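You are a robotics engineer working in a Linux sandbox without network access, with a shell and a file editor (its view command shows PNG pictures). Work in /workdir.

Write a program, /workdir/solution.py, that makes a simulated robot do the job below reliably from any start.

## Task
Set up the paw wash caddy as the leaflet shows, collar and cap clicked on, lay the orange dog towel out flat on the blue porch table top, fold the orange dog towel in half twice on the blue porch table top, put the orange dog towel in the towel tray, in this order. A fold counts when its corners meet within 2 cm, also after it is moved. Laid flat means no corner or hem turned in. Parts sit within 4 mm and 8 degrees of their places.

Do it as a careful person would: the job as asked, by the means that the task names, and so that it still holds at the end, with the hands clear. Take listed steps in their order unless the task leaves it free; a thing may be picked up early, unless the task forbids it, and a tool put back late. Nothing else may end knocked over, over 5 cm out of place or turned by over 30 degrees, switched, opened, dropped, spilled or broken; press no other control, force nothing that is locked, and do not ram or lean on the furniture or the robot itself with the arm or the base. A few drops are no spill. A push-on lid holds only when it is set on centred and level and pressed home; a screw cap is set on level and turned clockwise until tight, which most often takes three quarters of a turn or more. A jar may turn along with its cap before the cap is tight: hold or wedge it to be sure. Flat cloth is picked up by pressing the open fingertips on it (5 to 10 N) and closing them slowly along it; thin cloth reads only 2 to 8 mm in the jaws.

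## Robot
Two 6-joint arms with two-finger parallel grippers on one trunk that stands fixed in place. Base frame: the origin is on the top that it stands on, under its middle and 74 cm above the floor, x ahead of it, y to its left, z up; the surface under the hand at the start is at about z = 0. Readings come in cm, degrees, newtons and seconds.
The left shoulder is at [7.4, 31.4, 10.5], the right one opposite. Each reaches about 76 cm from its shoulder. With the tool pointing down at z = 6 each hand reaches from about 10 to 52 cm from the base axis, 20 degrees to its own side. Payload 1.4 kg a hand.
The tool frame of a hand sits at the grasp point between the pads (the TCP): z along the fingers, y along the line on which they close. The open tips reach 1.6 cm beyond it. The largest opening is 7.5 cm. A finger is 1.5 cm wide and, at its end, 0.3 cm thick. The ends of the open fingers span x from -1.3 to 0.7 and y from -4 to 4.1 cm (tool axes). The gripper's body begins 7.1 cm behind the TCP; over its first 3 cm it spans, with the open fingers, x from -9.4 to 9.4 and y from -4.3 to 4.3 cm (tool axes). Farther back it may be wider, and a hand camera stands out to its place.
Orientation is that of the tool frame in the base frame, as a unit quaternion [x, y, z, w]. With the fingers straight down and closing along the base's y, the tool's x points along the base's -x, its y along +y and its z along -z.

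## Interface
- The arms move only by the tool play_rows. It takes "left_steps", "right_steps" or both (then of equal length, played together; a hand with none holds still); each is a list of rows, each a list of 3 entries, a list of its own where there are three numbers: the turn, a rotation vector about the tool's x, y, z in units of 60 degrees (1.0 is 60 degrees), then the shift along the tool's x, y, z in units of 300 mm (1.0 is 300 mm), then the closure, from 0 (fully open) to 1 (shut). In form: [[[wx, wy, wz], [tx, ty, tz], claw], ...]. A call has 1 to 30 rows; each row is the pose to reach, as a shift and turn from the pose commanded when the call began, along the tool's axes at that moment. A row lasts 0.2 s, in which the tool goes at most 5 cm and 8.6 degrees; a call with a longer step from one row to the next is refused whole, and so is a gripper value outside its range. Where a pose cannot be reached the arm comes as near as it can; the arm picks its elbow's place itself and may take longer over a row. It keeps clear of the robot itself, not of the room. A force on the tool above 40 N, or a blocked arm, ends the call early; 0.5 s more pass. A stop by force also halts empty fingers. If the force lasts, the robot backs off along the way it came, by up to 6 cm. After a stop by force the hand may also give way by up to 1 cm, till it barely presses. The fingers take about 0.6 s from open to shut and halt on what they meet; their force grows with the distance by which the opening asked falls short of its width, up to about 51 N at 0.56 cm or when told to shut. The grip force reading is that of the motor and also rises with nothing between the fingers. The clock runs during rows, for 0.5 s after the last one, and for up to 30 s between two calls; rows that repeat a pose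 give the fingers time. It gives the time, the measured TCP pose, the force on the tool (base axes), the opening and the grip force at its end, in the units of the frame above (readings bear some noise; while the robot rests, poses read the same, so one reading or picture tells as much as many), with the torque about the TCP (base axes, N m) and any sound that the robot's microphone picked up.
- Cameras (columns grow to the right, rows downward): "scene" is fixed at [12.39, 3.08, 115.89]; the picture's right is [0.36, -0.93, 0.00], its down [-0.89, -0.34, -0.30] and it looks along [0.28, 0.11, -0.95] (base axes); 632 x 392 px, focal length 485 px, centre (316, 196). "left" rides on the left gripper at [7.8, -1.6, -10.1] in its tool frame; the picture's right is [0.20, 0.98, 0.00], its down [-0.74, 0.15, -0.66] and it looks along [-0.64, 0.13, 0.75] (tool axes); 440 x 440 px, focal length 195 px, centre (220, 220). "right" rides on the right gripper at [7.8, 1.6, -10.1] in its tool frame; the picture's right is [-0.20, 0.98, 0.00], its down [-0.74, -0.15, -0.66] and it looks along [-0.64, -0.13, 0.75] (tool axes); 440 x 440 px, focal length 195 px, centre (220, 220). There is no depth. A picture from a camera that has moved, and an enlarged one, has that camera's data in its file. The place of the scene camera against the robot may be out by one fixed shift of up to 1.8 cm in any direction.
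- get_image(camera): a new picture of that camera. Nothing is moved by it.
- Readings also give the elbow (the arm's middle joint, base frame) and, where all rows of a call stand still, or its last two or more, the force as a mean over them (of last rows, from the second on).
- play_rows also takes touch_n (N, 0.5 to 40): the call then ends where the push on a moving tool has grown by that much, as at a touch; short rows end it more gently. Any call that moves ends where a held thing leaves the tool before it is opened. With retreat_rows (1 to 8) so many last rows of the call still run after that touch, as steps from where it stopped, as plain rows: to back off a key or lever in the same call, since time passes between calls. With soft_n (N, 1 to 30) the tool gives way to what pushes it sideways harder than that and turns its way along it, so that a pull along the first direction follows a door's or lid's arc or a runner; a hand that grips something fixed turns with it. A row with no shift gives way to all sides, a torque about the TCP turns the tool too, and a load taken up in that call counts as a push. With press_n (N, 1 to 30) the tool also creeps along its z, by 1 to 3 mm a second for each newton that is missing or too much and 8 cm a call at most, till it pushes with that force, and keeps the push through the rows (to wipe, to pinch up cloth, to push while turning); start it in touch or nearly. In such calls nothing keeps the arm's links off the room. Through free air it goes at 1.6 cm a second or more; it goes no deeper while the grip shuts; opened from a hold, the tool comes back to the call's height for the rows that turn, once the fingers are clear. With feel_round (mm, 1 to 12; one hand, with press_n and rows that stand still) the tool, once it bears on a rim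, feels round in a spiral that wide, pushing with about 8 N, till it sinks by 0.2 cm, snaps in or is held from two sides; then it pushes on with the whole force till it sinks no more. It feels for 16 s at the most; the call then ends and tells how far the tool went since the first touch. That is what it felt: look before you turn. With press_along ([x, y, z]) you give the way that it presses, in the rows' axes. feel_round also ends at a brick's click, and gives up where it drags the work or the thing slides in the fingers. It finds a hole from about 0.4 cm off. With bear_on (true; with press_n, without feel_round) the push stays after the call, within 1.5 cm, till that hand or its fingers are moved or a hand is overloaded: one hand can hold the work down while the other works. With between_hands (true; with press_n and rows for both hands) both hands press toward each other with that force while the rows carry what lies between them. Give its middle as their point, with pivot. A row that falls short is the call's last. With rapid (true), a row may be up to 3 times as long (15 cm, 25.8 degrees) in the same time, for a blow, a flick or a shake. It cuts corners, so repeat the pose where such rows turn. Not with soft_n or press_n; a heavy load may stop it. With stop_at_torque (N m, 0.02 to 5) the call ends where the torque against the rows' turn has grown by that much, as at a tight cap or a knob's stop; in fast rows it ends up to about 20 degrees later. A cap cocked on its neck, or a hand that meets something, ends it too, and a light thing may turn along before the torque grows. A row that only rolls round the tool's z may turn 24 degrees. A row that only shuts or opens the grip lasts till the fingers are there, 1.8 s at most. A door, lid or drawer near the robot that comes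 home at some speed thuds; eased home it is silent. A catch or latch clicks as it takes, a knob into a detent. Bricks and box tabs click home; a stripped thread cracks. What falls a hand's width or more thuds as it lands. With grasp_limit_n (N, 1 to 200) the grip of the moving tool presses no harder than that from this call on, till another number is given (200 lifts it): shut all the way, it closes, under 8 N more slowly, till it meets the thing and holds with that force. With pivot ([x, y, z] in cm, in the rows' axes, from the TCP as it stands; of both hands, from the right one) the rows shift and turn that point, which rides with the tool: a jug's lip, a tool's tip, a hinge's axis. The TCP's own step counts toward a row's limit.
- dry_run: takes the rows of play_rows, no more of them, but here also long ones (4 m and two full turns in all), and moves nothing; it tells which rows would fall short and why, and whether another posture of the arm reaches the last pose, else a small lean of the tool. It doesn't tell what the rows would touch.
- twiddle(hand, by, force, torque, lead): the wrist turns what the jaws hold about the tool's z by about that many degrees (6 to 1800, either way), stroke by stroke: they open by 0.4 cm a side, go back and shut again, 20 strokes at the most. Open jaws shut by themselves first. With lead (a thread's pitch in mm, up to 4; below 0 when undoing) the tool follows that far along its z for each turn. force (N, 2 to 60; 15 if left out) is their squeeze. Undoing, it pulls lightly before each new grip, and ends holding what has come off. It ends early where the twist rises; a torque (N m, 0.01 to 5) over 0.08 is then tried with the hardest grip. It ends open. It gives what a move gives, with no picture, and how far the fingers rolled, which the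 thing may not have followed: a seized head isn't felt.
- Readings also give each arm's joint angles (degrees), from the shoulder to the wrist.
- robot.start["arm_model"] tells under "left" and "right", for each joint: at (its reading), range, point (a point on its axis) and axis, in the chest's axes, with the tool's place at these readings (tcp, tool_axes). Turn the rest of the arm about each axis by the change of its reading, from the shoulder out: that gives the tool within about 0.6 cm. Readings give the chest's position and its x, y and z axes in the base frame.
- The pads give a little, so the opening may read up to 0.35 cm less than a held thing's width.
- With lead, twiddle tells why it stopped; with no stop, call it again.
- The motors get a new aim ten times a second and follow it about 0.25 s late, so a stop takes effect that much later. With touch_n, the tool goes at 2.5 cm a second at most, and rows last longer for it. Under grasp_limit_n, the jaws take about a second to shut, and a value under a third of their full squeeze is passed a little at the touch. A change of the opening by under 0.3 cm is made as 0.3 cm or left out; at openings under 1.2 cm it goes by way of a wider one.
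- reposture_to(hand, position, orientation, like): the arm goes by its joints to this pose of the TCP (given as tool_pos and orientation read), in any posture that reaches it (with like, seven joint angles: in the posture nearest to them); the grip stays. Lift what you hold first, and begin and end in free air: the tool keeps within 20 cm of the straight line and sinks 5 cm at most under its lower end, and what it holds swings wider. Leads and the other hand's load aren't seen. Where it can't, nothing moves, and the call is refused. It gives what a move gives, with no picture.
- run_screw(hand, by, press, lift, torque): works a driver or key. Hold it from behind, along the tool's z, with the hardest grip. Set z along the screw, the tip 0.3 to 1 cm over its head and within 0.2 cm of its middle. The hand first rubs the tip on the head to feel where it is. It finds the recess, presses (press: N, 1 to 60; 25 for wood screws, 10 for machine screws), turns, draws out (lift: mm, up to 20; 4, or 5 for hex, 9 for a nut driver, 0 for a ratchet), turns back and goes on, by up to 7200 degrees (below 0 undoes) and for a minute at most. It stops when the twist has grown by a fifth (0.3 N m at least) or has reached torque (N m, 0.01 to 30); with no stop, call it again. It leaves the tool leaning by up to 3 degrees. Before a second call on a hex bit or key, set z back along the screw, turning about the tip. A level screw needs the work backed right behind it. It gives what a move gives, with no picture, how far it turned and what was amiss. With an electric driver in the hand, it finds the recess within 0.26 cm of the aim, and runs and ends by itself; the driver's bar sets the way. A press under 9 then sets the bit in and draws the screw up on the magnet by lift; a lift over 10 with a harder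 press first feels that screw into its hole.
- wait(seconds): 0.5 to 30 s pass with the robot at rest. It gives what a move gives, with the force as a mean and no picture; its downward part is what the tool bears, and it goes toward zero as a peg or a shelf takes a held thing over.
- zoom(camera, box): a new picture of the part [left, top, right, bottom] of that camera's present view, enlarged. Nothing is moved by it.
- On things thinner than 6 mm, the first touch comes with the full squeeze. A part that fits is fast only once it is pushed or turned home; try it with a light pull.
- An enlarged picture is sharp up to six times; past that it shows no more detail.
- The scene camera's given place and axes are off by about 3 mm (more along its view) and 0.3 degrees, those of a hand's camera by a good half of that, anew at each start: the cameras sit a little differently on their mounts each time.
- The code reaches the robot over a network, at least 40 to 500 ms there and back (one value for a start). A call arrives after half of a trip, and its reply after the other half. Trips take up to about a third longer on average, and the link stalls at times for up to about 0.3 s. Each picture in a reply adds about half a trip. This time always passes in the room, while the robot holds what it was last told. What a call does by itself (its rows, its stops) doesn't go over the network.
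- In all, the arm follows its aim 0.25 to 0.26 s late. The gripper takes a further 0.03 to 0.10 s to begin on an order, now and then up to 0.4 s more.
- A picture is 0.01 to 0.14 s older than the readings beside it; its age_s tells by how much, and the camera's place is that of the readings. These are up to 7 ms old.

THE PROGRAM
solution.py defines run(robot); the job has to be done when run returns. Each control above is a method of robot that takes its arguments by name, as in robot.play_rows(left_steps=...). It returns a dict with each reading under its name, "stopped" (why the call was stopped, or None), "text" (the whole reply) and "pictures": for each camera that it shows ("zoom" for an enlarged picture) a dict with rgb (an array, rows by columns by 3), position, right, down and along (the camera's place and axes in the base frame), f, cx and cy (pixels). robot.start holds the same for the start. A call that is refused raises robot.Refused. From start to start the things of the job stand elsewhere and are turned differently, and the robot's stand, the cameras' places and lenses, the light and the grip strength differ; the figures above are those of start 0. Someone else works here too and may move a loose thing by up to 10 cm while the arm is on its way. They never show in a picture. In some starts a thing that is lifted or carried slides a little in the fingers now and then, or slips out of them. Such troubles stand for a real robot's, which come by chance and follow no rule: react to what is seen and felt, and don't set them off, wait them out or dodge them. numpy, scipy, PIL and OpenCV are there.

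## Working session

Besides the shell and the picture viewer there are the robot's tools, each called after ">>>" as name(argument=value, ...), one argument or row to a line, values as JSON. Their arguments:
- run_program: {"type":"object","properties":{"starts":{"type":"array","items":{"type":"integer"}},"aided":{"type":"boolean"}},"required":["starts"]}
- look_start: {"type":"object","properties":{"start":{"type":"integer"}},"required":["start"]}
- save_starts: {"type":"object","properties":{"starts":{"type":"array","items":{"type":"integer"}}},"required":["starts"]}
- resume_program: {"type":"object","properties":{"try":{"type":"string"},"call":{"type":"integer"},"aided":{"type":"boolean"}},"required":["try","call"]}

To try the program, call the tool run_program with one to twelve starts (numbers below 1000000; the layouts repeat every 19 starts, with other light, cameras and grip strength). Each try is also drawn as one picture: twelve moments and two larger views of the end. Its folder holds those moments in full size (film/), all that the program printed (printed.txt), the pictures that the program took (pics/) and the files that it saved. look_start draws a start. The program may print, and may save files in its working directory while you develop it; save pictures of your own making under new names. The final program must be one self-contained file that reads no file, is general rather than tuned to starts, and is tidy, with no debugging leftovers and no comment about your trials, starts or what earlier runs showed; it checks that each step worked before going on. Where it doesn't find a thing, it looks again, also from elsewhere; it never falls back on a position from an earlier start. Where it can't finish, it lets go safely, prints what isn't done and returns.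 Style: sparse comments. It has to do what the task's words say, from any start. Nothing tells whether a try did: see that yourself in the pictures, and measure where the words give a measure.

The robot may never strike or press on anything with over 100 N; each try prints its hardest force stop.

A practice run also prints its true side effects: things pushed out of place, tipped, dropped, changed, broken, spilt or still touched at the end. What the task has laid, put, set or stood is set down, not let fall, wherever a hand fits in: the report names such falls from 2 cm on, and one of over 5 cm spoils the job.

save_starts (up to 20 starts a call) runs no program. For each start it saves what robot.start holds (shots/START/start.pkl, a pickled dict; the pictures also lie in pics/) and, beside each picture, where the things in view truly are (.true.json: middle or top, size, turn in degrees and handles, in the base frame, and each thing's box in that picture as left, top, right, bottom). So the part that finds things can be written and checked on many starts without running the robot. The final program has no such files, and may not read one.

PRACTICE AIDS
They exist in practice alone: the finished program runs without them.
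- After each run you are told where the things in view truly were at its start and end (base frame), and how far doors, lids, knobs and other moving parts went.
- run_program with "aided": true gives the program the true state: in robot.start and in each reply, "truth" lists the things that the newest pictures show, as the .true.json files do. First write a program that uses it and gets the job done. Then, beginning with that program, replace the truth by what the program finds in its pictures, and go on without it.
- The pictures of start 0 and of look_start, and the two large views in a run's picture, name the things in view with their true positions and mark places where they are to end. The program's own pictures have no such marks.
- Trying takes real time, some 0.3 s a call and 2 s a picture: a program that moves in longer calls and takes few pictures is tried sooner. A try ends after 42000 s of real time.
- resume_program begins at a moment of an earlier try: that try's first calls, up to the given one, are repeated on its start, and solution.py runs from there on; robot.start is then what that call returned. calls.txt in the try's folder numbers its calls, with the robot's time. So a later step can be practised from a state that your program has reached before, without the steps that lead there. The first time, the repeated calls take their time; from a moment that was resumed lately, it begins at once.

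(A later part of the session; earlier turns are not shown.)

View /workdir/v/a.png

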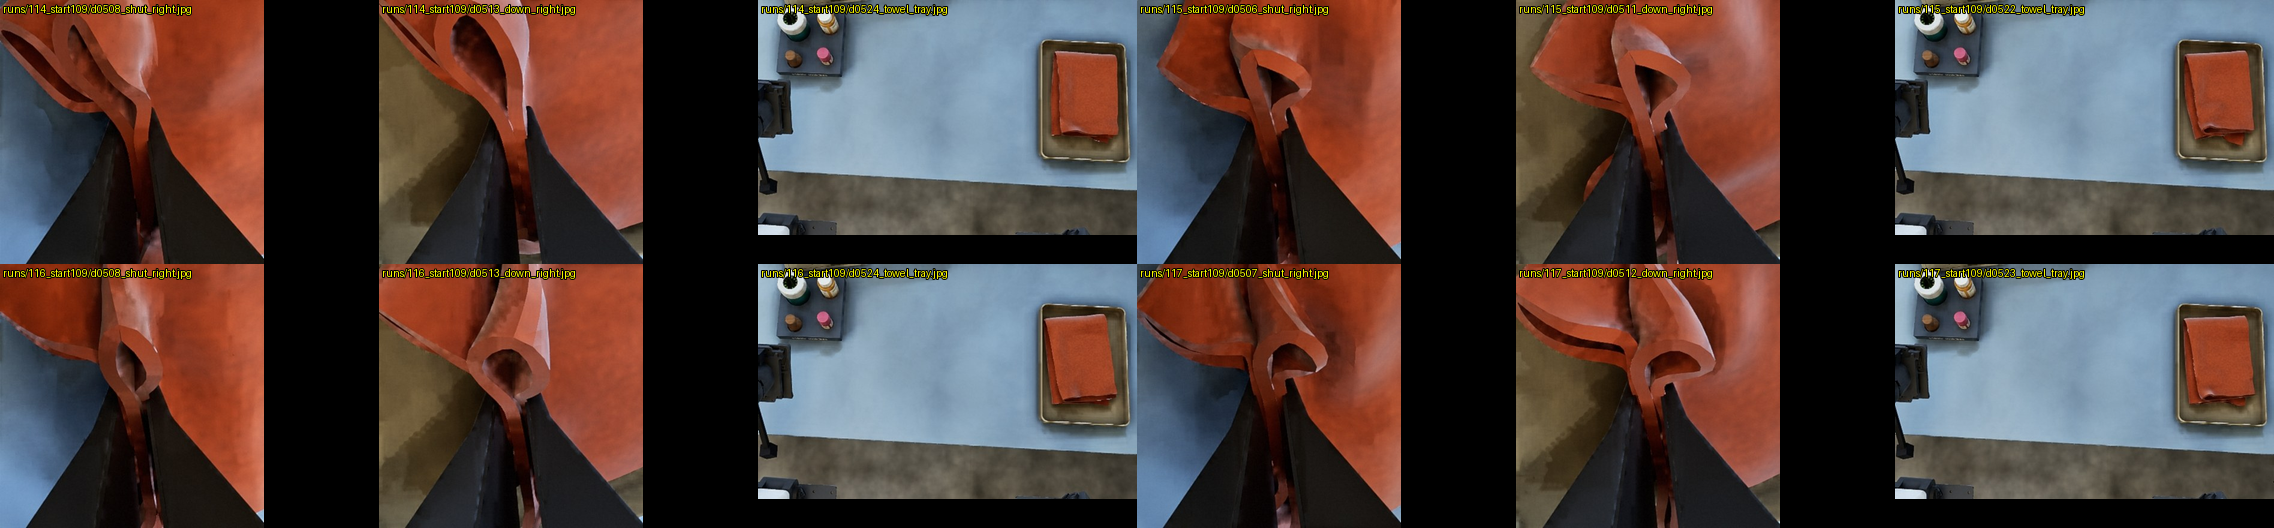

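```bash
cd /workdir && wc -l src/*.py && cat src/r_fold.py
```

```text
   141 src/a_geom.py
   264 src/b_arm.py
    59 src/c_edges.py
   167 src/d_caddy.py
   154 src/dbg.py
   132 src/e_parts.py
   162 src/f_find.py
   148 src/g_towel.py
   255 src/m_job.py
   511 src/n_fit.py
   214 src/p_cloth.py
   170 src/q_spread.py
   260 src/r_fold.py
    29 src/s_run.py
  2666 total
# By the number of layers: how far from the hem they are pinned, the opening, the hand's tilt, the push,
# and the least that they read in the jaws.
SCOOPS = {1: (2.65, 3.9, 8, 11, 0.2), 2: (3.0, 4.2, 8, 6, 0.33), 4: (4.1, 5.3, 14, 10, 0.7)}
# The free fingertip's way, as distance beyond the hem and added tilt: it rises as it meets the hem, which then climbs it.
STROKES = {1: [(0.75, 1), (0.3, 1), (-0.05, -6), (-0.05, -14), (-0.4, -22), (-0.75, -24), (-1.1, -22), (-9, -16), (-9, -8)],
           2: [(0.7, 2), (0.15, 4), (-0.4, 6), (-0.9, 8), (-1.4, 10), (-1.95, 12), (-2.5, 14), (-9, 16), (-9, 16)],
           4: [(0.7, 2), (0.15, 3), (-0.25, -4), (-0.6, -11), (-1.0, -16), (-1.5, -16), (-2.1, -10), (-2.7, -3), (-9, 2), (-9, 4)]}
# The second fold shifts the layers against each other; the first one allows for half of that.
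SHIFT, SKEW = (0.7, 0.8), (1.4, 1.0)
HAUL, DOWN = (6, 11.5), [(11.5, 11.8), (7, 8.8), (4, 5.8), (2, 3.8), (0, 1.1)]
BACK, END_Y, TRAY_TILT = 30, 2, 0
TAUT, STUB = 0.2, 1.5
INSETS, OVER = {1: 3.4, 2: 4.5, 4: 6.8}, (1.4, 0.9)
# The second fold's way, as distance from the far end and height: up over the strip, then down.
RISE, FALL = [(33, 7.9), (26, 14.4), (18, 17.4), (12, 14.9)], [(7, 11.2), (3, 7.2), (1, 4.4)]
INTO_TRAY = [(16, 19), (10, 15), (5, 10), (1.5, 5.5), (0, 2.6)]
# By the number of layers: how far a hem may lie within the outline, and how far beyond the corner aimed at.
LEDGE, BEYOND = {2: 1.9, 4: 2.4}, {2: 1.4, 4: 1.8}
TRAY_AREA = grid((20, 56), (-48, -24), 6, 2.0)


class Folder(Spreader):
    """Folds the flat towel, near hem onto far hem and left end onto right end, and puts it away."""

    def sight_corner(self, arm, guess, a, b, layers, slack=2.5):
        """The corner whose hems run along about a and b, as a camera has it, or None."""
        size = vec(-8 - slack, 8 + slack)
        sheet = Sheet(guess[0] + size, guess[1] + size)
        sheet.red = ((sheet.X - guess) @ a > 0) & ((sheet.X - guess) @ b > 0)
        e = self.cloth_view(arm, guess + 2 * (a + b), 4 + slack)
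        rim = sheet.add(e, layers).rim[sheet.sure]
        rim = rim[np.linalg.norm(rim - guess, axis=1) < slack]
        seen = sheet.corner(rim[np.argmin(rim @ (a + b))], a, b) if len(rim) else None
        dbg('corner', arm and arm.side, guess[:2], None if seen is None else (seen - guess)[:2], 'tip', arm and self.tip(arm))  #DBG
        dbg_corner(e.view, sheet, seen, 0.3 * layers, arm)  #DBG
        return seen

    def refine(self, arm, guess, *how):
        seen = self.sight_corner(arm, guess, *how)
        return guess if seen is None else seen

    def over_hem(self, corners, inward, along, inset, layers):
        """Brings the open hands over a hem, beside its corners. Gives how they are turned."""
        depth, span, tilt = SCOOPS[layers][:3]
        grasps = {}
        for arm, c in corners.items():
            options = self.stances(arm, c + inset * along[arm], -inward, tilt)
            if not options:
                raise Failed(f'the {arm.side} hand cannot reach the hem')
            grasps[arm] = c + depth * inward + inset * along[arm], options[0][1], -inward
        self.hover(grasps, span, 2.5 if layers == 1 else 7)
        return {arm: R for arm, (_, R, _) in grasps.items()}

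    def take_hem(self, corners, inward, along, inset, layers, turns):
        """Scoops up a hem beside its corners. Gives each hold as its distances from that hem and the next."""
        depth, span, _, force, least = SCOOPS[layers]
        for arm, c in corners.items():
            for camera in (arm, None):
                corners[arm] = self.sight_corner(camera, c, inward, along[arm], layers)
                if corners[arm] is not None:
                    break
            else:
                raise Failed('the corner of the towel is not where it was')
        grasps = {arm: (c + depth * inward + inset * along[arm], turns[arm], -inward) for arm, c in corners.items()}
        self.carry({arm: [self.finger_pose(grasp, 1.5 + layers * LAYER, span)] for arm, grasp in grasps.items()}, 2.0)
        pressed = self.pin(grasps, span, force, 0.3 * layers)
        holds = {arm: np.array([inward, along[arm]]) @ (pressed[arm] - corners[arm]) for arm in corners}
        dbg('holds', *holds.values())  #DBG
        strokes = {arm: np.array([(span, 0)] + [(np.clip(holds[arm][0] + d, 0, span), tilt) for d, tilt in STROKES[layers]])
                   for arm in corners}
        self.sweep(grasps, strokes, 0.3 * layers, least)
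        self.snap('shut', corners)  #DBG
        dbg_state(self, 'shut', False)  #DBG
        return holds

    def drop_hem(self, arms, way, layers):
        """Lets a held hem fall that way; the fingers leave the cloth before the hand moves aside."""
        span, turns = min(OPEN, SCOOPS[layers][1] + 0.6), {arm: arm.pose()[:3, :3] for arm in arms}
        self.snap('down', arms)  #DBG
        dbg_state(self, 'down', False)  #DBG
        self.play({arm: [arm.aim] * 2 for arm in arms}, {arm: 1 - (0.8 + 0.4 * layers) / OPEN for arm in arms})
        dbg('release tilt', *[np.degrees(np.arcsin(-R[:, 2] @ way)) for R in turns.values()])  #DBG
        if min(-R[:, 2] @ way for R in turns.values()) > 0.55:
            self.lead_through({arm: [self.tip(arm) + d * way + z * UP for d, z in ((1.5, 0.3), (span, 1.0))] for arm in arms}, turns, 1.0)
        else:
            self.glide({arm: [self.leaning(arm, self.tip(arm) + d * way + z * UP, turns[arm]) for d, z in ((0.3, 0.7), (span / 2, 1.5))]
                        for arm in arms}, 0.8, span * vec(0.5, 0.7, 0.85, 1))
        self.lead_through({arm: [self.tip(arm) + z * UP for z in (3, 8)] for arm in arms}, turns, 2.0)

    def place_tips(self, goals, turns, speed=1.0):
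        """Brings the tips to these points and makes up for what they fall short."""
        aims = dict(goals)
        for attempt in range(2):
            self.lead_through({arm: [p] for arm, p in aims.items()}, turns, speed)
            off = {arm: goals[arm] - self.tip(arm) for arm in goals}
            dbg('placed', *off.values())  #DBG
            if max(np.linalg.norm(d[:2]) for d in off.values()) < 0.3:
                break
            aims = {arm: aims[arm] + 0.6 * np.clip(off[arm], -1, 1) for arm in goals}

    @staticmethod
    def axes(C):
        """The ways from the near side to the far one, and from the right end to the left one."""
        v = unit(C[0] + C[1] - C[2] - C[3])
        return np.cross(v, UP), v

    def fold_across(self, C):
        """Lifts the near hem till the far one has slid within easy reach, and lays it on that. Gives the corners aimed at."""
        left, right = self.arms
        u, v = self.axes(C)
        along = {arm: -arm.out * v for arm in self.arms}
        turns = self.over_hem({left: C[0], right: C[3]}, u, along, INSETS[1], 1)
        holds = self.take_hem({left: C[0], right: C[3]}, u, along, INSETS[1], 1, turns)
        half = (np.linalg.norm(C[0] - C[3]) - holds[left][1] - holds[right][1]) / 2 + TAUT
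        middle = (self.tip(left) + self.tip(right)) / 2 * [1, 1, 0]
        anchor = self.home - HAUL[0] * ALONG
        self.lead_through({arm: [c + arm.out * half * v for c in (middle + 3 * UP, anchor + HAUL[1] * UP)] for arm in self.arms}, turns, 2.0)
        far = {arm: anchor + 19 * u + arm.out * LONG / 2 * v for arm in self.arms}

        def look(slack):
            for arm in self.arms:
                far[arm] = self.refine(arm, far[arm], -u, along[arm], 1, slack)

        def route(steps):
            return {arm: [far[arm] + (SKEW[arm is right] - STUB - d) * u + holds[arm][1] * along[arm]
                          + (h + SKEW[arm is right] * d / 24) * UP - SHIFT[arm is right] * (1 - d / 24) * v for d, h in steps]
                    for arm in self.arms}

        look(6.0)
        self.lead_through(route(DOWN[:2]), turns, 1.5)
        look(2.5)
        turns = {arm: about(v, SCOOPS[1][2] + 10) @ turns[arm] for arm in self.arms}
        self.lead_through(route(DOWN[2:-1]), turns, 1.5)
        look(1.5)
        self.snap('mid', self.arms)  #DBG
        self.place_tips({arm: p[0] for arm, p in route(DOWN[-1:]).items()}, turns)
        self.drop_hem(self.arms, u, 1)
        return far[left], far[right]

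    def fold_along(self, C):
        """Draws the strip to the left till the left hand reaches its right end, and lays the left end on that.
        Gives the corner aimed at."""
        arm = self.left
        u, v = self.axes(C)
        turns = self.over_hem({arm: C[1]}, -v, {arm: -u}, INSETS[2], 2)
        a, b = self.take_hem({arm: C[1]}, -v, {arm: -u}, INSETS[2], 2, turns)[arm]
        start, slide = self.tip(arm) * [1, 1, 0], max(2.5, END_Y - C[2, 1])
        inward = min(0.0, self.outline('caddy')[:, 0].min() - 4.5 - C[1, 0]) * ALONG
        self.lead_through({arm: [start + 2 * v + 2 * UP, start + slide * v + inward + 3 * UP]}, turns, 2.0)
        guess = C[2] + slide * v
        end = self.sight_corner(None, guess, v, -u, 2, 6)
        if end is None:
            self.look_down_on(self.right, guess)
            end = self.sight_corner(self.right, guess, v, -u, 2, 6)
            self.park([self.right], TOWEL_AREA)
        if end is None:
            raise Failed('the end of the towel is not where it was')
        dbg_state(self, 'drag', False)  #DBG
        line = (self.tip(arm) - end + b * u) * [1, 1, 0]
        dbg('a', a, 'a_eff', LONG - np.linalg.norm(line), 'b', b, arm.opening)  #DBG
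        turns = {arm: about(UP, heading(line) - heading(v)) @ turns[arm]}
        u, v = np.cross(unit(line), UP), unit(line)

        def route(steps):
            return {arm: [end + (a + d - OVER[1]) * v - (b + OVER[0]) * u + h * UP for d, h in steps]}

        self.lead_through(route(RISE), turns, 2.0)
        end = self.refine(arm, end, v, -u, 2)
        turns = {arm: about(u, SCOOPS[2][2] + BACK) @ turns[arm]}
        self.lead_through(route(RISE[-1:] + FALL[:2]), turns, 1.5)
        end = self.refine(arm, end, v, -u, 2, 1.5)
        self.lead_through(route(FALL[2:]), turns, 1.5)
        self.place_tips({arm: route([(0, 1.9)])[arm][0]}, turns)
        self.drop_hem([arm], -v, 2)
        return [end]

    def stow(self, C):
        """Takes the folded towel by its corners, turns it a quarter and lays it down into the tray."""
        arm = self.right
        if self.moved('tray'):
            self.fence_tray()
        u, v = self.axes(C)
        turns = self.over_hem({arm: C[2]}, v, {arm: -u}, INSETS[4], 4)
        a, b = self.take_hem({arm: C[2]}, v, {arm: -u}, INSETS[4], 4, turns)[arm]
        p, R = self.tip(arm) * [1, 1, 0], turns[arm]
        tray = self.place('tray')
        w = tray[:3, 0] * np.sign(tray[0, 0])
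        swing = wrap(heading(w) - heading(v))
        goal = tray[:3, 3] * [1, 1, 0] + (a - LONG / 4) * w + (SHORT / 4 - b) * about(UP, swing) @ u
        here, there = p - 6 * v + 23 * UP, goal + 15 * w + 23 * UP
        self.lead_through({arm: [p + 5 * UP, p + 13 * UP, here]}, turns, 1.5)
        dbg_state(self, 'hang', False); dbg('opening', arm.opening); dbg_img('side', self.look(self.left).rgb)  #DBG
        self.carry({arm: [self.leaning(arm, here + t * (there - here), about(UP, t * swing) @ R) for t in (0.25, 0.5, 0.75, 1)]}, 2.0)
        self.lead_through({arm: [goal + d * w + h * UP for d, h in INTO_TRAY]}, {arm: about(UP, swing) @ about(u, TRAY_TILT) @ R}, 1.2)
        dbg('opening', arm.opening)  #DBG
        self.drop_hem([arm], -w, 4)

    def is_stowed(self):
        sheet = self.see_towel(4, TRAY_AREA)
        inside = np.abs(apply(inv(self.place('tray')), sheet.rim)[:, :2]) < Tray.half
        dbg('stowed?', inside.all(1).mean(), sheet.area, sheet.box()[:, :2].round(1).tolist())  #DBG
        return inside.all(1).mean() > 0.9 and sheet.area < 1.3 * LONG * SHORT / 4

    def is_true(self, sheet, aims, layers, leeway):
        """Tells if a fold came out true: no hem lies far within the outline, and none far beyond the corners aimed at."""
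        if not sheet.is_folded(LONG * 2 / layers, SHORT / 2):
            return False
        beyond = max(np.linalg.norm(sheet.corners() - p, axis=1).min() for p in aims)
        dbg('true?', layers, *[min(sheet.corners() - p, key=np.linalg.norm)[:2] for p in aims], 'beyond', round(beyond, 2), 'ledge', round(sheet.ledge(), 2))  #DBG
        return beyond < BEYOND[layers] + leeway and sheet.ledge() < LEDGE[layers] + leeway

    def step(self, move, sheet, layers):
        """Makes a move on the folded towel, again if that was missed and the towel still lies as it did."""
        ledge = sheet.ledge()
        for attempt in range(4):
            try:
                return move(sheet.corners())
            except Failed as why:
                print('Folding the towel goes on after this:', why)
                dbg('FAILED', why)  #DBG
            sheet = self.see_towel(layers)
            dbg_state(self, 'again')  #DBG
            if not sheet.is_folded(LONG * 2 / layers, SHORT / 2) or sheet.ledge() > max(ledge + 0.3, LEDGE[layers]):
                break
        raise Failed('the fold has come undone')

    def fold_and_stow(self, sheet, leeway):
        aims = self.fold_across(sheet.corners())
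        sheet = self.see_towel(2)
        dbg_state(self, 'half'); dbg_keep(self, 'half')  #DBG
        if not self.is_true(sheet, aims, 2, leeway):
            raise Failed('the corners of the first fold do not meet')
        self.done.append(STEPS[2])
        aims = self.step(self.fold_along, sheet, 2)
        sheet = self.see_towel(4)
        dbg_state(self, 'quarter'); dbg_keep(self, 'quarter')  #DBG
        if not self.is_true(sheet, aims, 4, leeway):
            raise Failed('the corners of the second fold do not meet')
        self.done.append(STEPS[3])
        self.step(self.stow, sheet, 4)
        stowed = self.is_stowed()
        dbg_state(self, 'tray')  #DBG
        if not stowed:
            raise Failed('the towel does not lie folded in the tray')
        self.done.append(STEPS[4])

    def put_towel_away(self):
        """Takes the towel through its steps; where one has not worked, it is laid flat again."""
        self.choose_place()
        for attempt in range(10):
            del self.done[1:]
            sheet = self.spread()
            self.done.append(STEPS[1])
            dbg_state(self, 'flat'); dbg_keep(self, 'flat')  #DBG
            try:
                return self.fold_and_stow(sheet, 0.15 * max(0, attempt - 3))
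            except Failed as why:
                print('Folding the towel begins again after this:', why)
                dbg('FAILED', why)  #DBG
        raise Failed('the towel did not stay folded')
```

```bash
cd /workdir && cat src/p_cloth.py && cat src/s_run.py && cat /tmp/main.py && cat /tmp/mk.sh
```

```text
SPAN = 4.0
TOWEL_AREA = grid((20, 56), (-26, 22), 6, 2.0)


class Draper(Fitter):
    """Moves that handle cloth."""
    dice = np.random.default_rng(0)

    def tip(self, arm):
        T = arm.pose()
        return T[:3, 3] - tip_pose(np.zeros(3), T[:3, :3])[:3, 3]

    def leaning(self, arm, p, R, near=None):
        """The pose with the tips at p that leans out from the turn R no more than its reach needs."""
        axis = np.cross(toward(arm.bearing(p)), UP)
        for lean in range(0, 100, 2):
            T = tip_pose(p, about(axis, lean) @ R)
            if arm.ik(T, near, margin=6) is not None:
                return T
        raise Failed(f'the {arm.side} hand cannot reach {np.round(p)}')

    def stances(self, arm, p, across, tilt, slack=20):
        """Turns of the hand for a pinch at p whose jaws close along `across`, best first: (rating, R)."""
        out = []
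        for off in range(-slack, slack + 1, 10):
            for yaw in heading(across) + off + vec(90, -90):
                for pitch in (0, 8, -8, 16, -16, 24, 32, 38) if abs(wrap(yaw - arm.bearing(p))) < 115 else ():
                    R = about(np.cross(UP, toward(heading(across) + off)), tilt) @ hand_pose(p, yaw, pitch)[:3, :3]
                    q = arm.ik(tip_pose(p * [1, 1, 0], R), margin=8)
                    high = None if q is None else arm.ik(tip_pose(vec(p[0], p[1], 4), R), q, margin=4)
                    if high is not None:
                        room = self.clear(arm, [q], 4.0, ['towel'])
                        out.append((min(room, 1.5) - 3 * max(0, 0.5 - room) - 0.02 * abs(off) - 0.008 * abs(pitch)
                                    - 0.002 * abs(q[5]), R))
        return sorted(out, key=lambda o: -o[0])

    @staticmethod
    def finger_pose(grasp, z, opening):
        """grasp: (point, turn, way). One fingertip is over that point; the other lies that way, not under the top."""
        p, R, way = grasp
        jaw = R[:, 1] * np.sign(R[:, 1] @ way) * opening
        return tip_pose(vec(p[0], p[1], max(z, -jaw[2])) + jaw / 2, R)

    def hover(self, grasps, span, z):
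        for arm, (p, R, way) in grasps.items():
            self.travel(arm, arm.ik(self.leaning(arm, vec(p[0], p[1], 9) + way * span / 2, R)), 1 - span / OPEN)
        self.carry({arm: [self.finger_pose(grasp, z, span)] for arm, grasp in grasps.items()}, 2.0)

    def pin(self, grasps, span, force, top):
        """Presses one fingertip of each hand on the cloth. Gives the points pressed."""
        self.glide({arm: [self.finger_pose(grasp, top - 0.1, span)] for arm, grasp in grasps.items()}, 0.7)
        push = {arm: arm.strain(arm.q, self.tip(arm), -force * UP) for arm in grasps}
        self.play({arm: [arm.aim + t * push[arm] for t in (0.3, 0.6, 1)] for arm in grasps})
        return {arm: self.tip(arm) - R[:, 1] * np.sign(R[:, 1] @ way) * span / 2 for arm, (_, R, way) in grasps.items()}

    def sweep(self, grasps, strokes, top, least):
        """Sweeps the free fingertips up to the pressing ones. strokes: rows of opening and of tilt added to the hand's."""
        rows, done = {}, 1
        for arm, (p, R, way) in grasps.items():
            for share in (1, 0.85, 0.7, 0.5, 0):
                q = [arm.ik(self.finger_pose((p, about(square_to(way), share * tilt) @ R, way), top, max(width, 0.5)), arm.q, -3)
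                     for width, tilt in strokes[arm]]
                if all(x is not None for x in q):
                    break
            else:
                raise Failed(f'the {arm.side} hand cannot reach the towel')
            dbg('share', share)  #DBG
            rows[arm] = [arm.aim + x - q[0] for x in q + 2 * q[-1:]]
        for lead_in in (0, 3, 3):
            todo = {arm: [*np.linspace(arm.aim, rows[arm][done], lead_in + 2)[1:-1], *rows[arm][done:]] for arm in grasps}
            widths = {arm: np.r_[[strokes[arm][done, 0]] * lead_in, strokes[arm][done:, 0]] for arm in grasps}
            if 'left the tool' not in (self.play(todo, {arm: 1 - widths[arm] / OPEN for arm in grasps})['stopped'] or ''):
                break
            done = max(1, min(np.sum(strokes[arm][:, 0] > arm.opening) for arm in grasps))
        dbg('shut', *[np.r_[self.tip(a) - grasps[a][0], a.opening, _STATE['reply'][a.side + '_gripper_force']] for a in grasps])  #DBG
        self.play({arm: [arm.q + t * (arm.aim - arm.q) for t in (0.5, 0, 0)] for arm in grasps}, {arm: 1 for arm in grasps})
        dbg('grip', *[a.opening for a in grasps])  #DBG
        if min(arm.opening for arm in grasps) < least:
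            self.let_go({arm: grasp[2] for arm, grasp in grasps.items()}, max(s[0, 0] for s in strokes.values()))
            raise Failed('the fingers missed the towel')

    def pinch(self, grasps):
        """Picks up a pleat of flat cloth."""
        pressed = self.pin(grasps, SPAN, 8.0, 0.3)
        dbg('pressed', *[np.r_[pressed[a] - grasps[a][0], a.force[2]] for a in grasps])  #DBG
        self.sweep(grasps, {arm: np.linspace((SPAN, 0), (0, 8), 9) for arm in grasps}, 0.3, 0.22)

    def snap(self, name, arms):  #DBG
        for arm in arms:  #DBG
            dbg_img(name + '_' + arm.side, self.look(arm, self.tip(arm), 4.5).rgb)  #DBG

    @staticmethod
    def has_cloth(arm):
        return arm.claw > 0.95 and arm.opening > 0.1

    def carry(self, routes, speed=2.5):
        """Moves the hands through their lists of poses, also on after a layer has slid out of a pinch."""
        first = next(iter(routes))
        holding = [arm for arm in routes if self.has_cloth(arm)]
        for attempt in range(3):
            P = np.array([T[:3, 3] for T in [first.pose()] + routes[first]])
            stopped = self.glide(routes, speed)['stopped']
            if not all(self.has_cloth(arm) for arm in holding):
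                raise Failed('the towel slipped out of the fingers')
            if not stopped:
                return
            if 'left the tool' not in stopped:
                break
            far = np.linalg.norm(P - first.pose()[:3, 3], axis=1)
            leg = np.argmin(far[:-1] + far[1:] - np.linalg.norm(np.diff(P, axis=0), axis=1))
            routes = {arm: poses[leg:] for arm, poses in routes.items()}
        raise Failed(f'a hand was stopped: {stopped}')

    def glide(self, routes, speed, openings=None):
        """Moves the hands together through their lists of poses. openings: of the jaws, row by row."""
        for arm in routes:
            if not arm.synced:
                self.sync(arm)
        paths, last = {arm: [] for arm in routes}, {arm: arm.q for arm in routes}
        for goals in zip(*routes.values()):
            legs = {arm: (arm.pose(last[arm]), T) for arm, T in zip(routes, goals)}
            n = int(max(max(far / speed, angle / 5) for far, angle in (gap(*leg) for leg in legs.values()))) + 1
            for arm, leg in legs.items():
                for t in np.arange(1, n + 1) / n:
                    last[arm] = self.line(arm, [blend(*leg, t)], 99, last[arm])[-1]
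                    paths[arm].append(last[arm])
        aims = {arm: [arm.aim] + self.lead(arm, path) for arm, path in paths.items()}
        rows = {arm: [] for arm in routes}
        for k in range(1, len(aims[arm])):
            n = int(max(max(far / 4.8, angle / 8) for far, angle in
                        (gap(arm.chain(q[k - 1])[0], arm.chain(q[k])[0]) for arm, q in aims.items()))) + 1
            for arm, q in aims.items():
                rows[arm] += [q[k - 1] + (q[k] - q[k - 1]) * t / n for t in range(1, n + 1)]
        if openings is None:
            return self.play(rows)
        return self.play({arm: r + r[-1:] * (len(openings) - len(r)) for arm, r in rows.items()},
                         {arm: 1 - openings / OPEN for arm in rows})

    def lead_through(self, routes, turns, speed=2.5):
        """routes: {arm: points for the tips}; turns: {arm: how the hand is turned, if it can be}."""
        self.carry({arm: [self.leaning(arm, p, turns[arm]) for p in points] for arm, points in routes.items()}, speed)

    def let_go(self, ways, span=SPAN):
        """Opens each hand by moving only the finger that lies its way from the other, and lifts it."""
        aside = {arm: [self.leaning(arm, self.tip(arm) + way * span / 2, arm.pose()[:3, :3])] for arm, way in ways.items()}
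        self.glide(aside, span / 7.9, span * vec(0, 0.3, 0.55, 0.8, 1))
        self.lead_through({arm: [self.tip(arm) + z * UP for z in (3, 9)] for arm in ways},
                          {arm: arm.pose()[:3, :3] for arm in ways}, 2.0)

    def withdraw(self, arm):
        """Opens a hand where it is and lifts it."""
        if not arm.synced:
            self.sync(arm)
        if arm.opening < SPAN - 1:
            self.grip(arm, SPAN)
        if self.tip(arm)[2] < 7:
            self.follow(arm, [self.upward(arm, arm.q, arm.pose()[2, 3] + z) for z in (3, 6, 9)], 2.0)

    def free_hands(self):
        """Lays down what the hands still hold, well within the table, and lifts them."""
        holding = [arm for arm in self.arms if self.has_cloth(arm)]
        for arm in self.arms:
            if arm not in holding:
                self.withdraw(arm)
                if holding:
                    self.park([arm], TOWEL_AREA)
        if not holding:
            return
        x = self.home[0] + (22 if np.mean([self.tip(arm)[0] for arm in holding]) < self.home[0] + 15 else 7)
        paths = {}
        for arm in holding:
            if not arm.synced:
                self.sync(arm)
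            goal = vec(x, arm.out * np.clip(arm.out * self.tip(arm)[1], 13 if holding[1:] else 9, 14), 0)
            R = hand_pose(goal, arm.bearing(goal), 15)[:3, :3]
            paths[arm] = self.split(arm, [arm.ik(self.leaning(arm, goal + z * UP, R)) for z in (8, 1.5)], 2.0)
        self.play(paths)
        for arm in holding:
            self.withdraw(arm)

    def cloth_view(self, arm=None, at=None, pad=0.0):
        """Evidence in which whatever may hide the towel counts as unknown."""
        e = self.evidence(arm, at, pad)
        for name in self.marks if arm is None else ():
            top = self.outline(name)
            cv2.fillConvexPoly(e.free, cv2.convexHull(e.view.project(np.vstack([top, top * [1, 1, 0]])).astype(np.int32)), 0)
        e.free = np.maximum(e.free, cv2.dilate(e.maps['red'], np.ones((3, 3))) > 0.9)
        e.free[[0, -1]], e.free[:, [0, -1]] = 0, 0
        for name in self.filled:
            e.explain(PARTS[name], self.places[name])
        return e

    def look_down_on(self, arm, p):
        over = p + 15 * UP - 3 * toward(arm.bearing(p))
        self.travel(arm, arm.ik(self.leaning(arm, over, hand_pose(p, arm.bearing(p), 0)[:3, :3])))

    def see_towel(self, layers=1, area=TOWEL_AREA):
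        """The towel's outline, from the scene camera and, where that can't see it, from the hands."""
        self.free_hands()
        self.park(self.arms, area)
        e = self.cloth_view(None, area, 3)
        sheet = Sheet((10, 66), (-56, 56)).add(e, layers)
        if not sheet.sure.all() or sheet.area < 100:
            sheet.add(self.cloth_view(), layers)
        for arm in self.arms:
            doubt = sheet.rim[~sheet.sure & (arm.out * sheet.rim[:, 1] > 0)]
            if len(doubt) > 10 or sheet.area < 100:
                self.look_down_on(arm, doubt.mean(0) if sheet.area > 100 else vec(34, 22 * arm.out, 0))
                sheet.add(self.cloth_view(arm), layers)
                self.park([arm], area)
        dbg_sheet(self, sheet, e)  #DBG
        if sheet.area < 100:
            raise Failed('the towel was not found')
        return sheet
STEPS = ['setting up the caddy', 'laying the towel flat', 'the first fold', 'the second fold', 'putting the towel in the tray']


def give_up(worker):
    """Sets down whatever the hands still hold and lifts them clear."""
    try:
        if worker.holds():
            worker.set_down()
        worker.hold(None, None)
        worker.free_hands()
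    except Failed as why:
        print('The hands could not be cleared:', why)


def run(robot):
    worker = Folder(robot)
    try:
        worker.ready_left()
        worker.assemble()
        worker.done.append(STEPS[0])
        worker.ready_right()
        dbg_keep(worker, 'both')  #DBG
        worker.put_towel_away()
        print('Done:', ', '.join(worker.done))
    except Exception as why:
        print('Stopped:', why)
        import traceback; dbg('STOPPED', traceback.format_exc())  #DBG
        print('Not done:', ', '.join(step for step in STEPS if step not in worker.done))
        give_up(worker)

def run(robot):
    w=dbg_auto(robot,Folder); P=params(); at=_STATE['from']; upto=P.get('upto','tray')
    try:
        if at=='flat':
            sheet=w.see_towel(); dbg_state(w,'flat',False)
            aims=w.fold_across(sheet.corners())
            sheet=w.see_towel(2); dbg_state(w,'half'); dbg_keep(w,'half'); w.is_true(sheet,aims,2,0)
            if upto=='half': return
        if at=='half': sheet=w.see_towel(2); dbg_state(w,'half',False)
        if at!='quarter':
            aims=w.fold_along(sheet.corners())
            sheet=w.see_towel(4); dbg_state(w,'quarter'); dbg_keep(w,'quarter'); w.is_true(sheet,aims,4,0)
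        else: sheet=w.see_towel(4); dbg_state(w,'quarter',False)
        C=sheet.corners(); u,v=w.axes(C)
        if P.get('peek'):
            peek(w,w.right,C[2]-3*u,80,'side'); peek(w,w.right,C[3]+2*v,30,'side',dist=9)
        if P.get('pat'):
            pat(w,w.right,[C[2]+a*v-b*u for a,b in P['pat']],u,4.0,2.2,6)
            sheet=w.see_towel(4); dbg_state(w,'quarter_pat')
            peek(w,w.right,C[2]-3*u,80,'side')
        if upto=='quarter': return
        w.stow(sheet.corners()); w.is_stowed(); dbg_state(w,'tray')
    except Exception:
        import traceback; dbg(traceback.format_exc())
cd /workdir; cat /tmp/lib.py /tmp/main.py > /tmp/exp.py; python3 tools/build.py /tmp/exp.py
```

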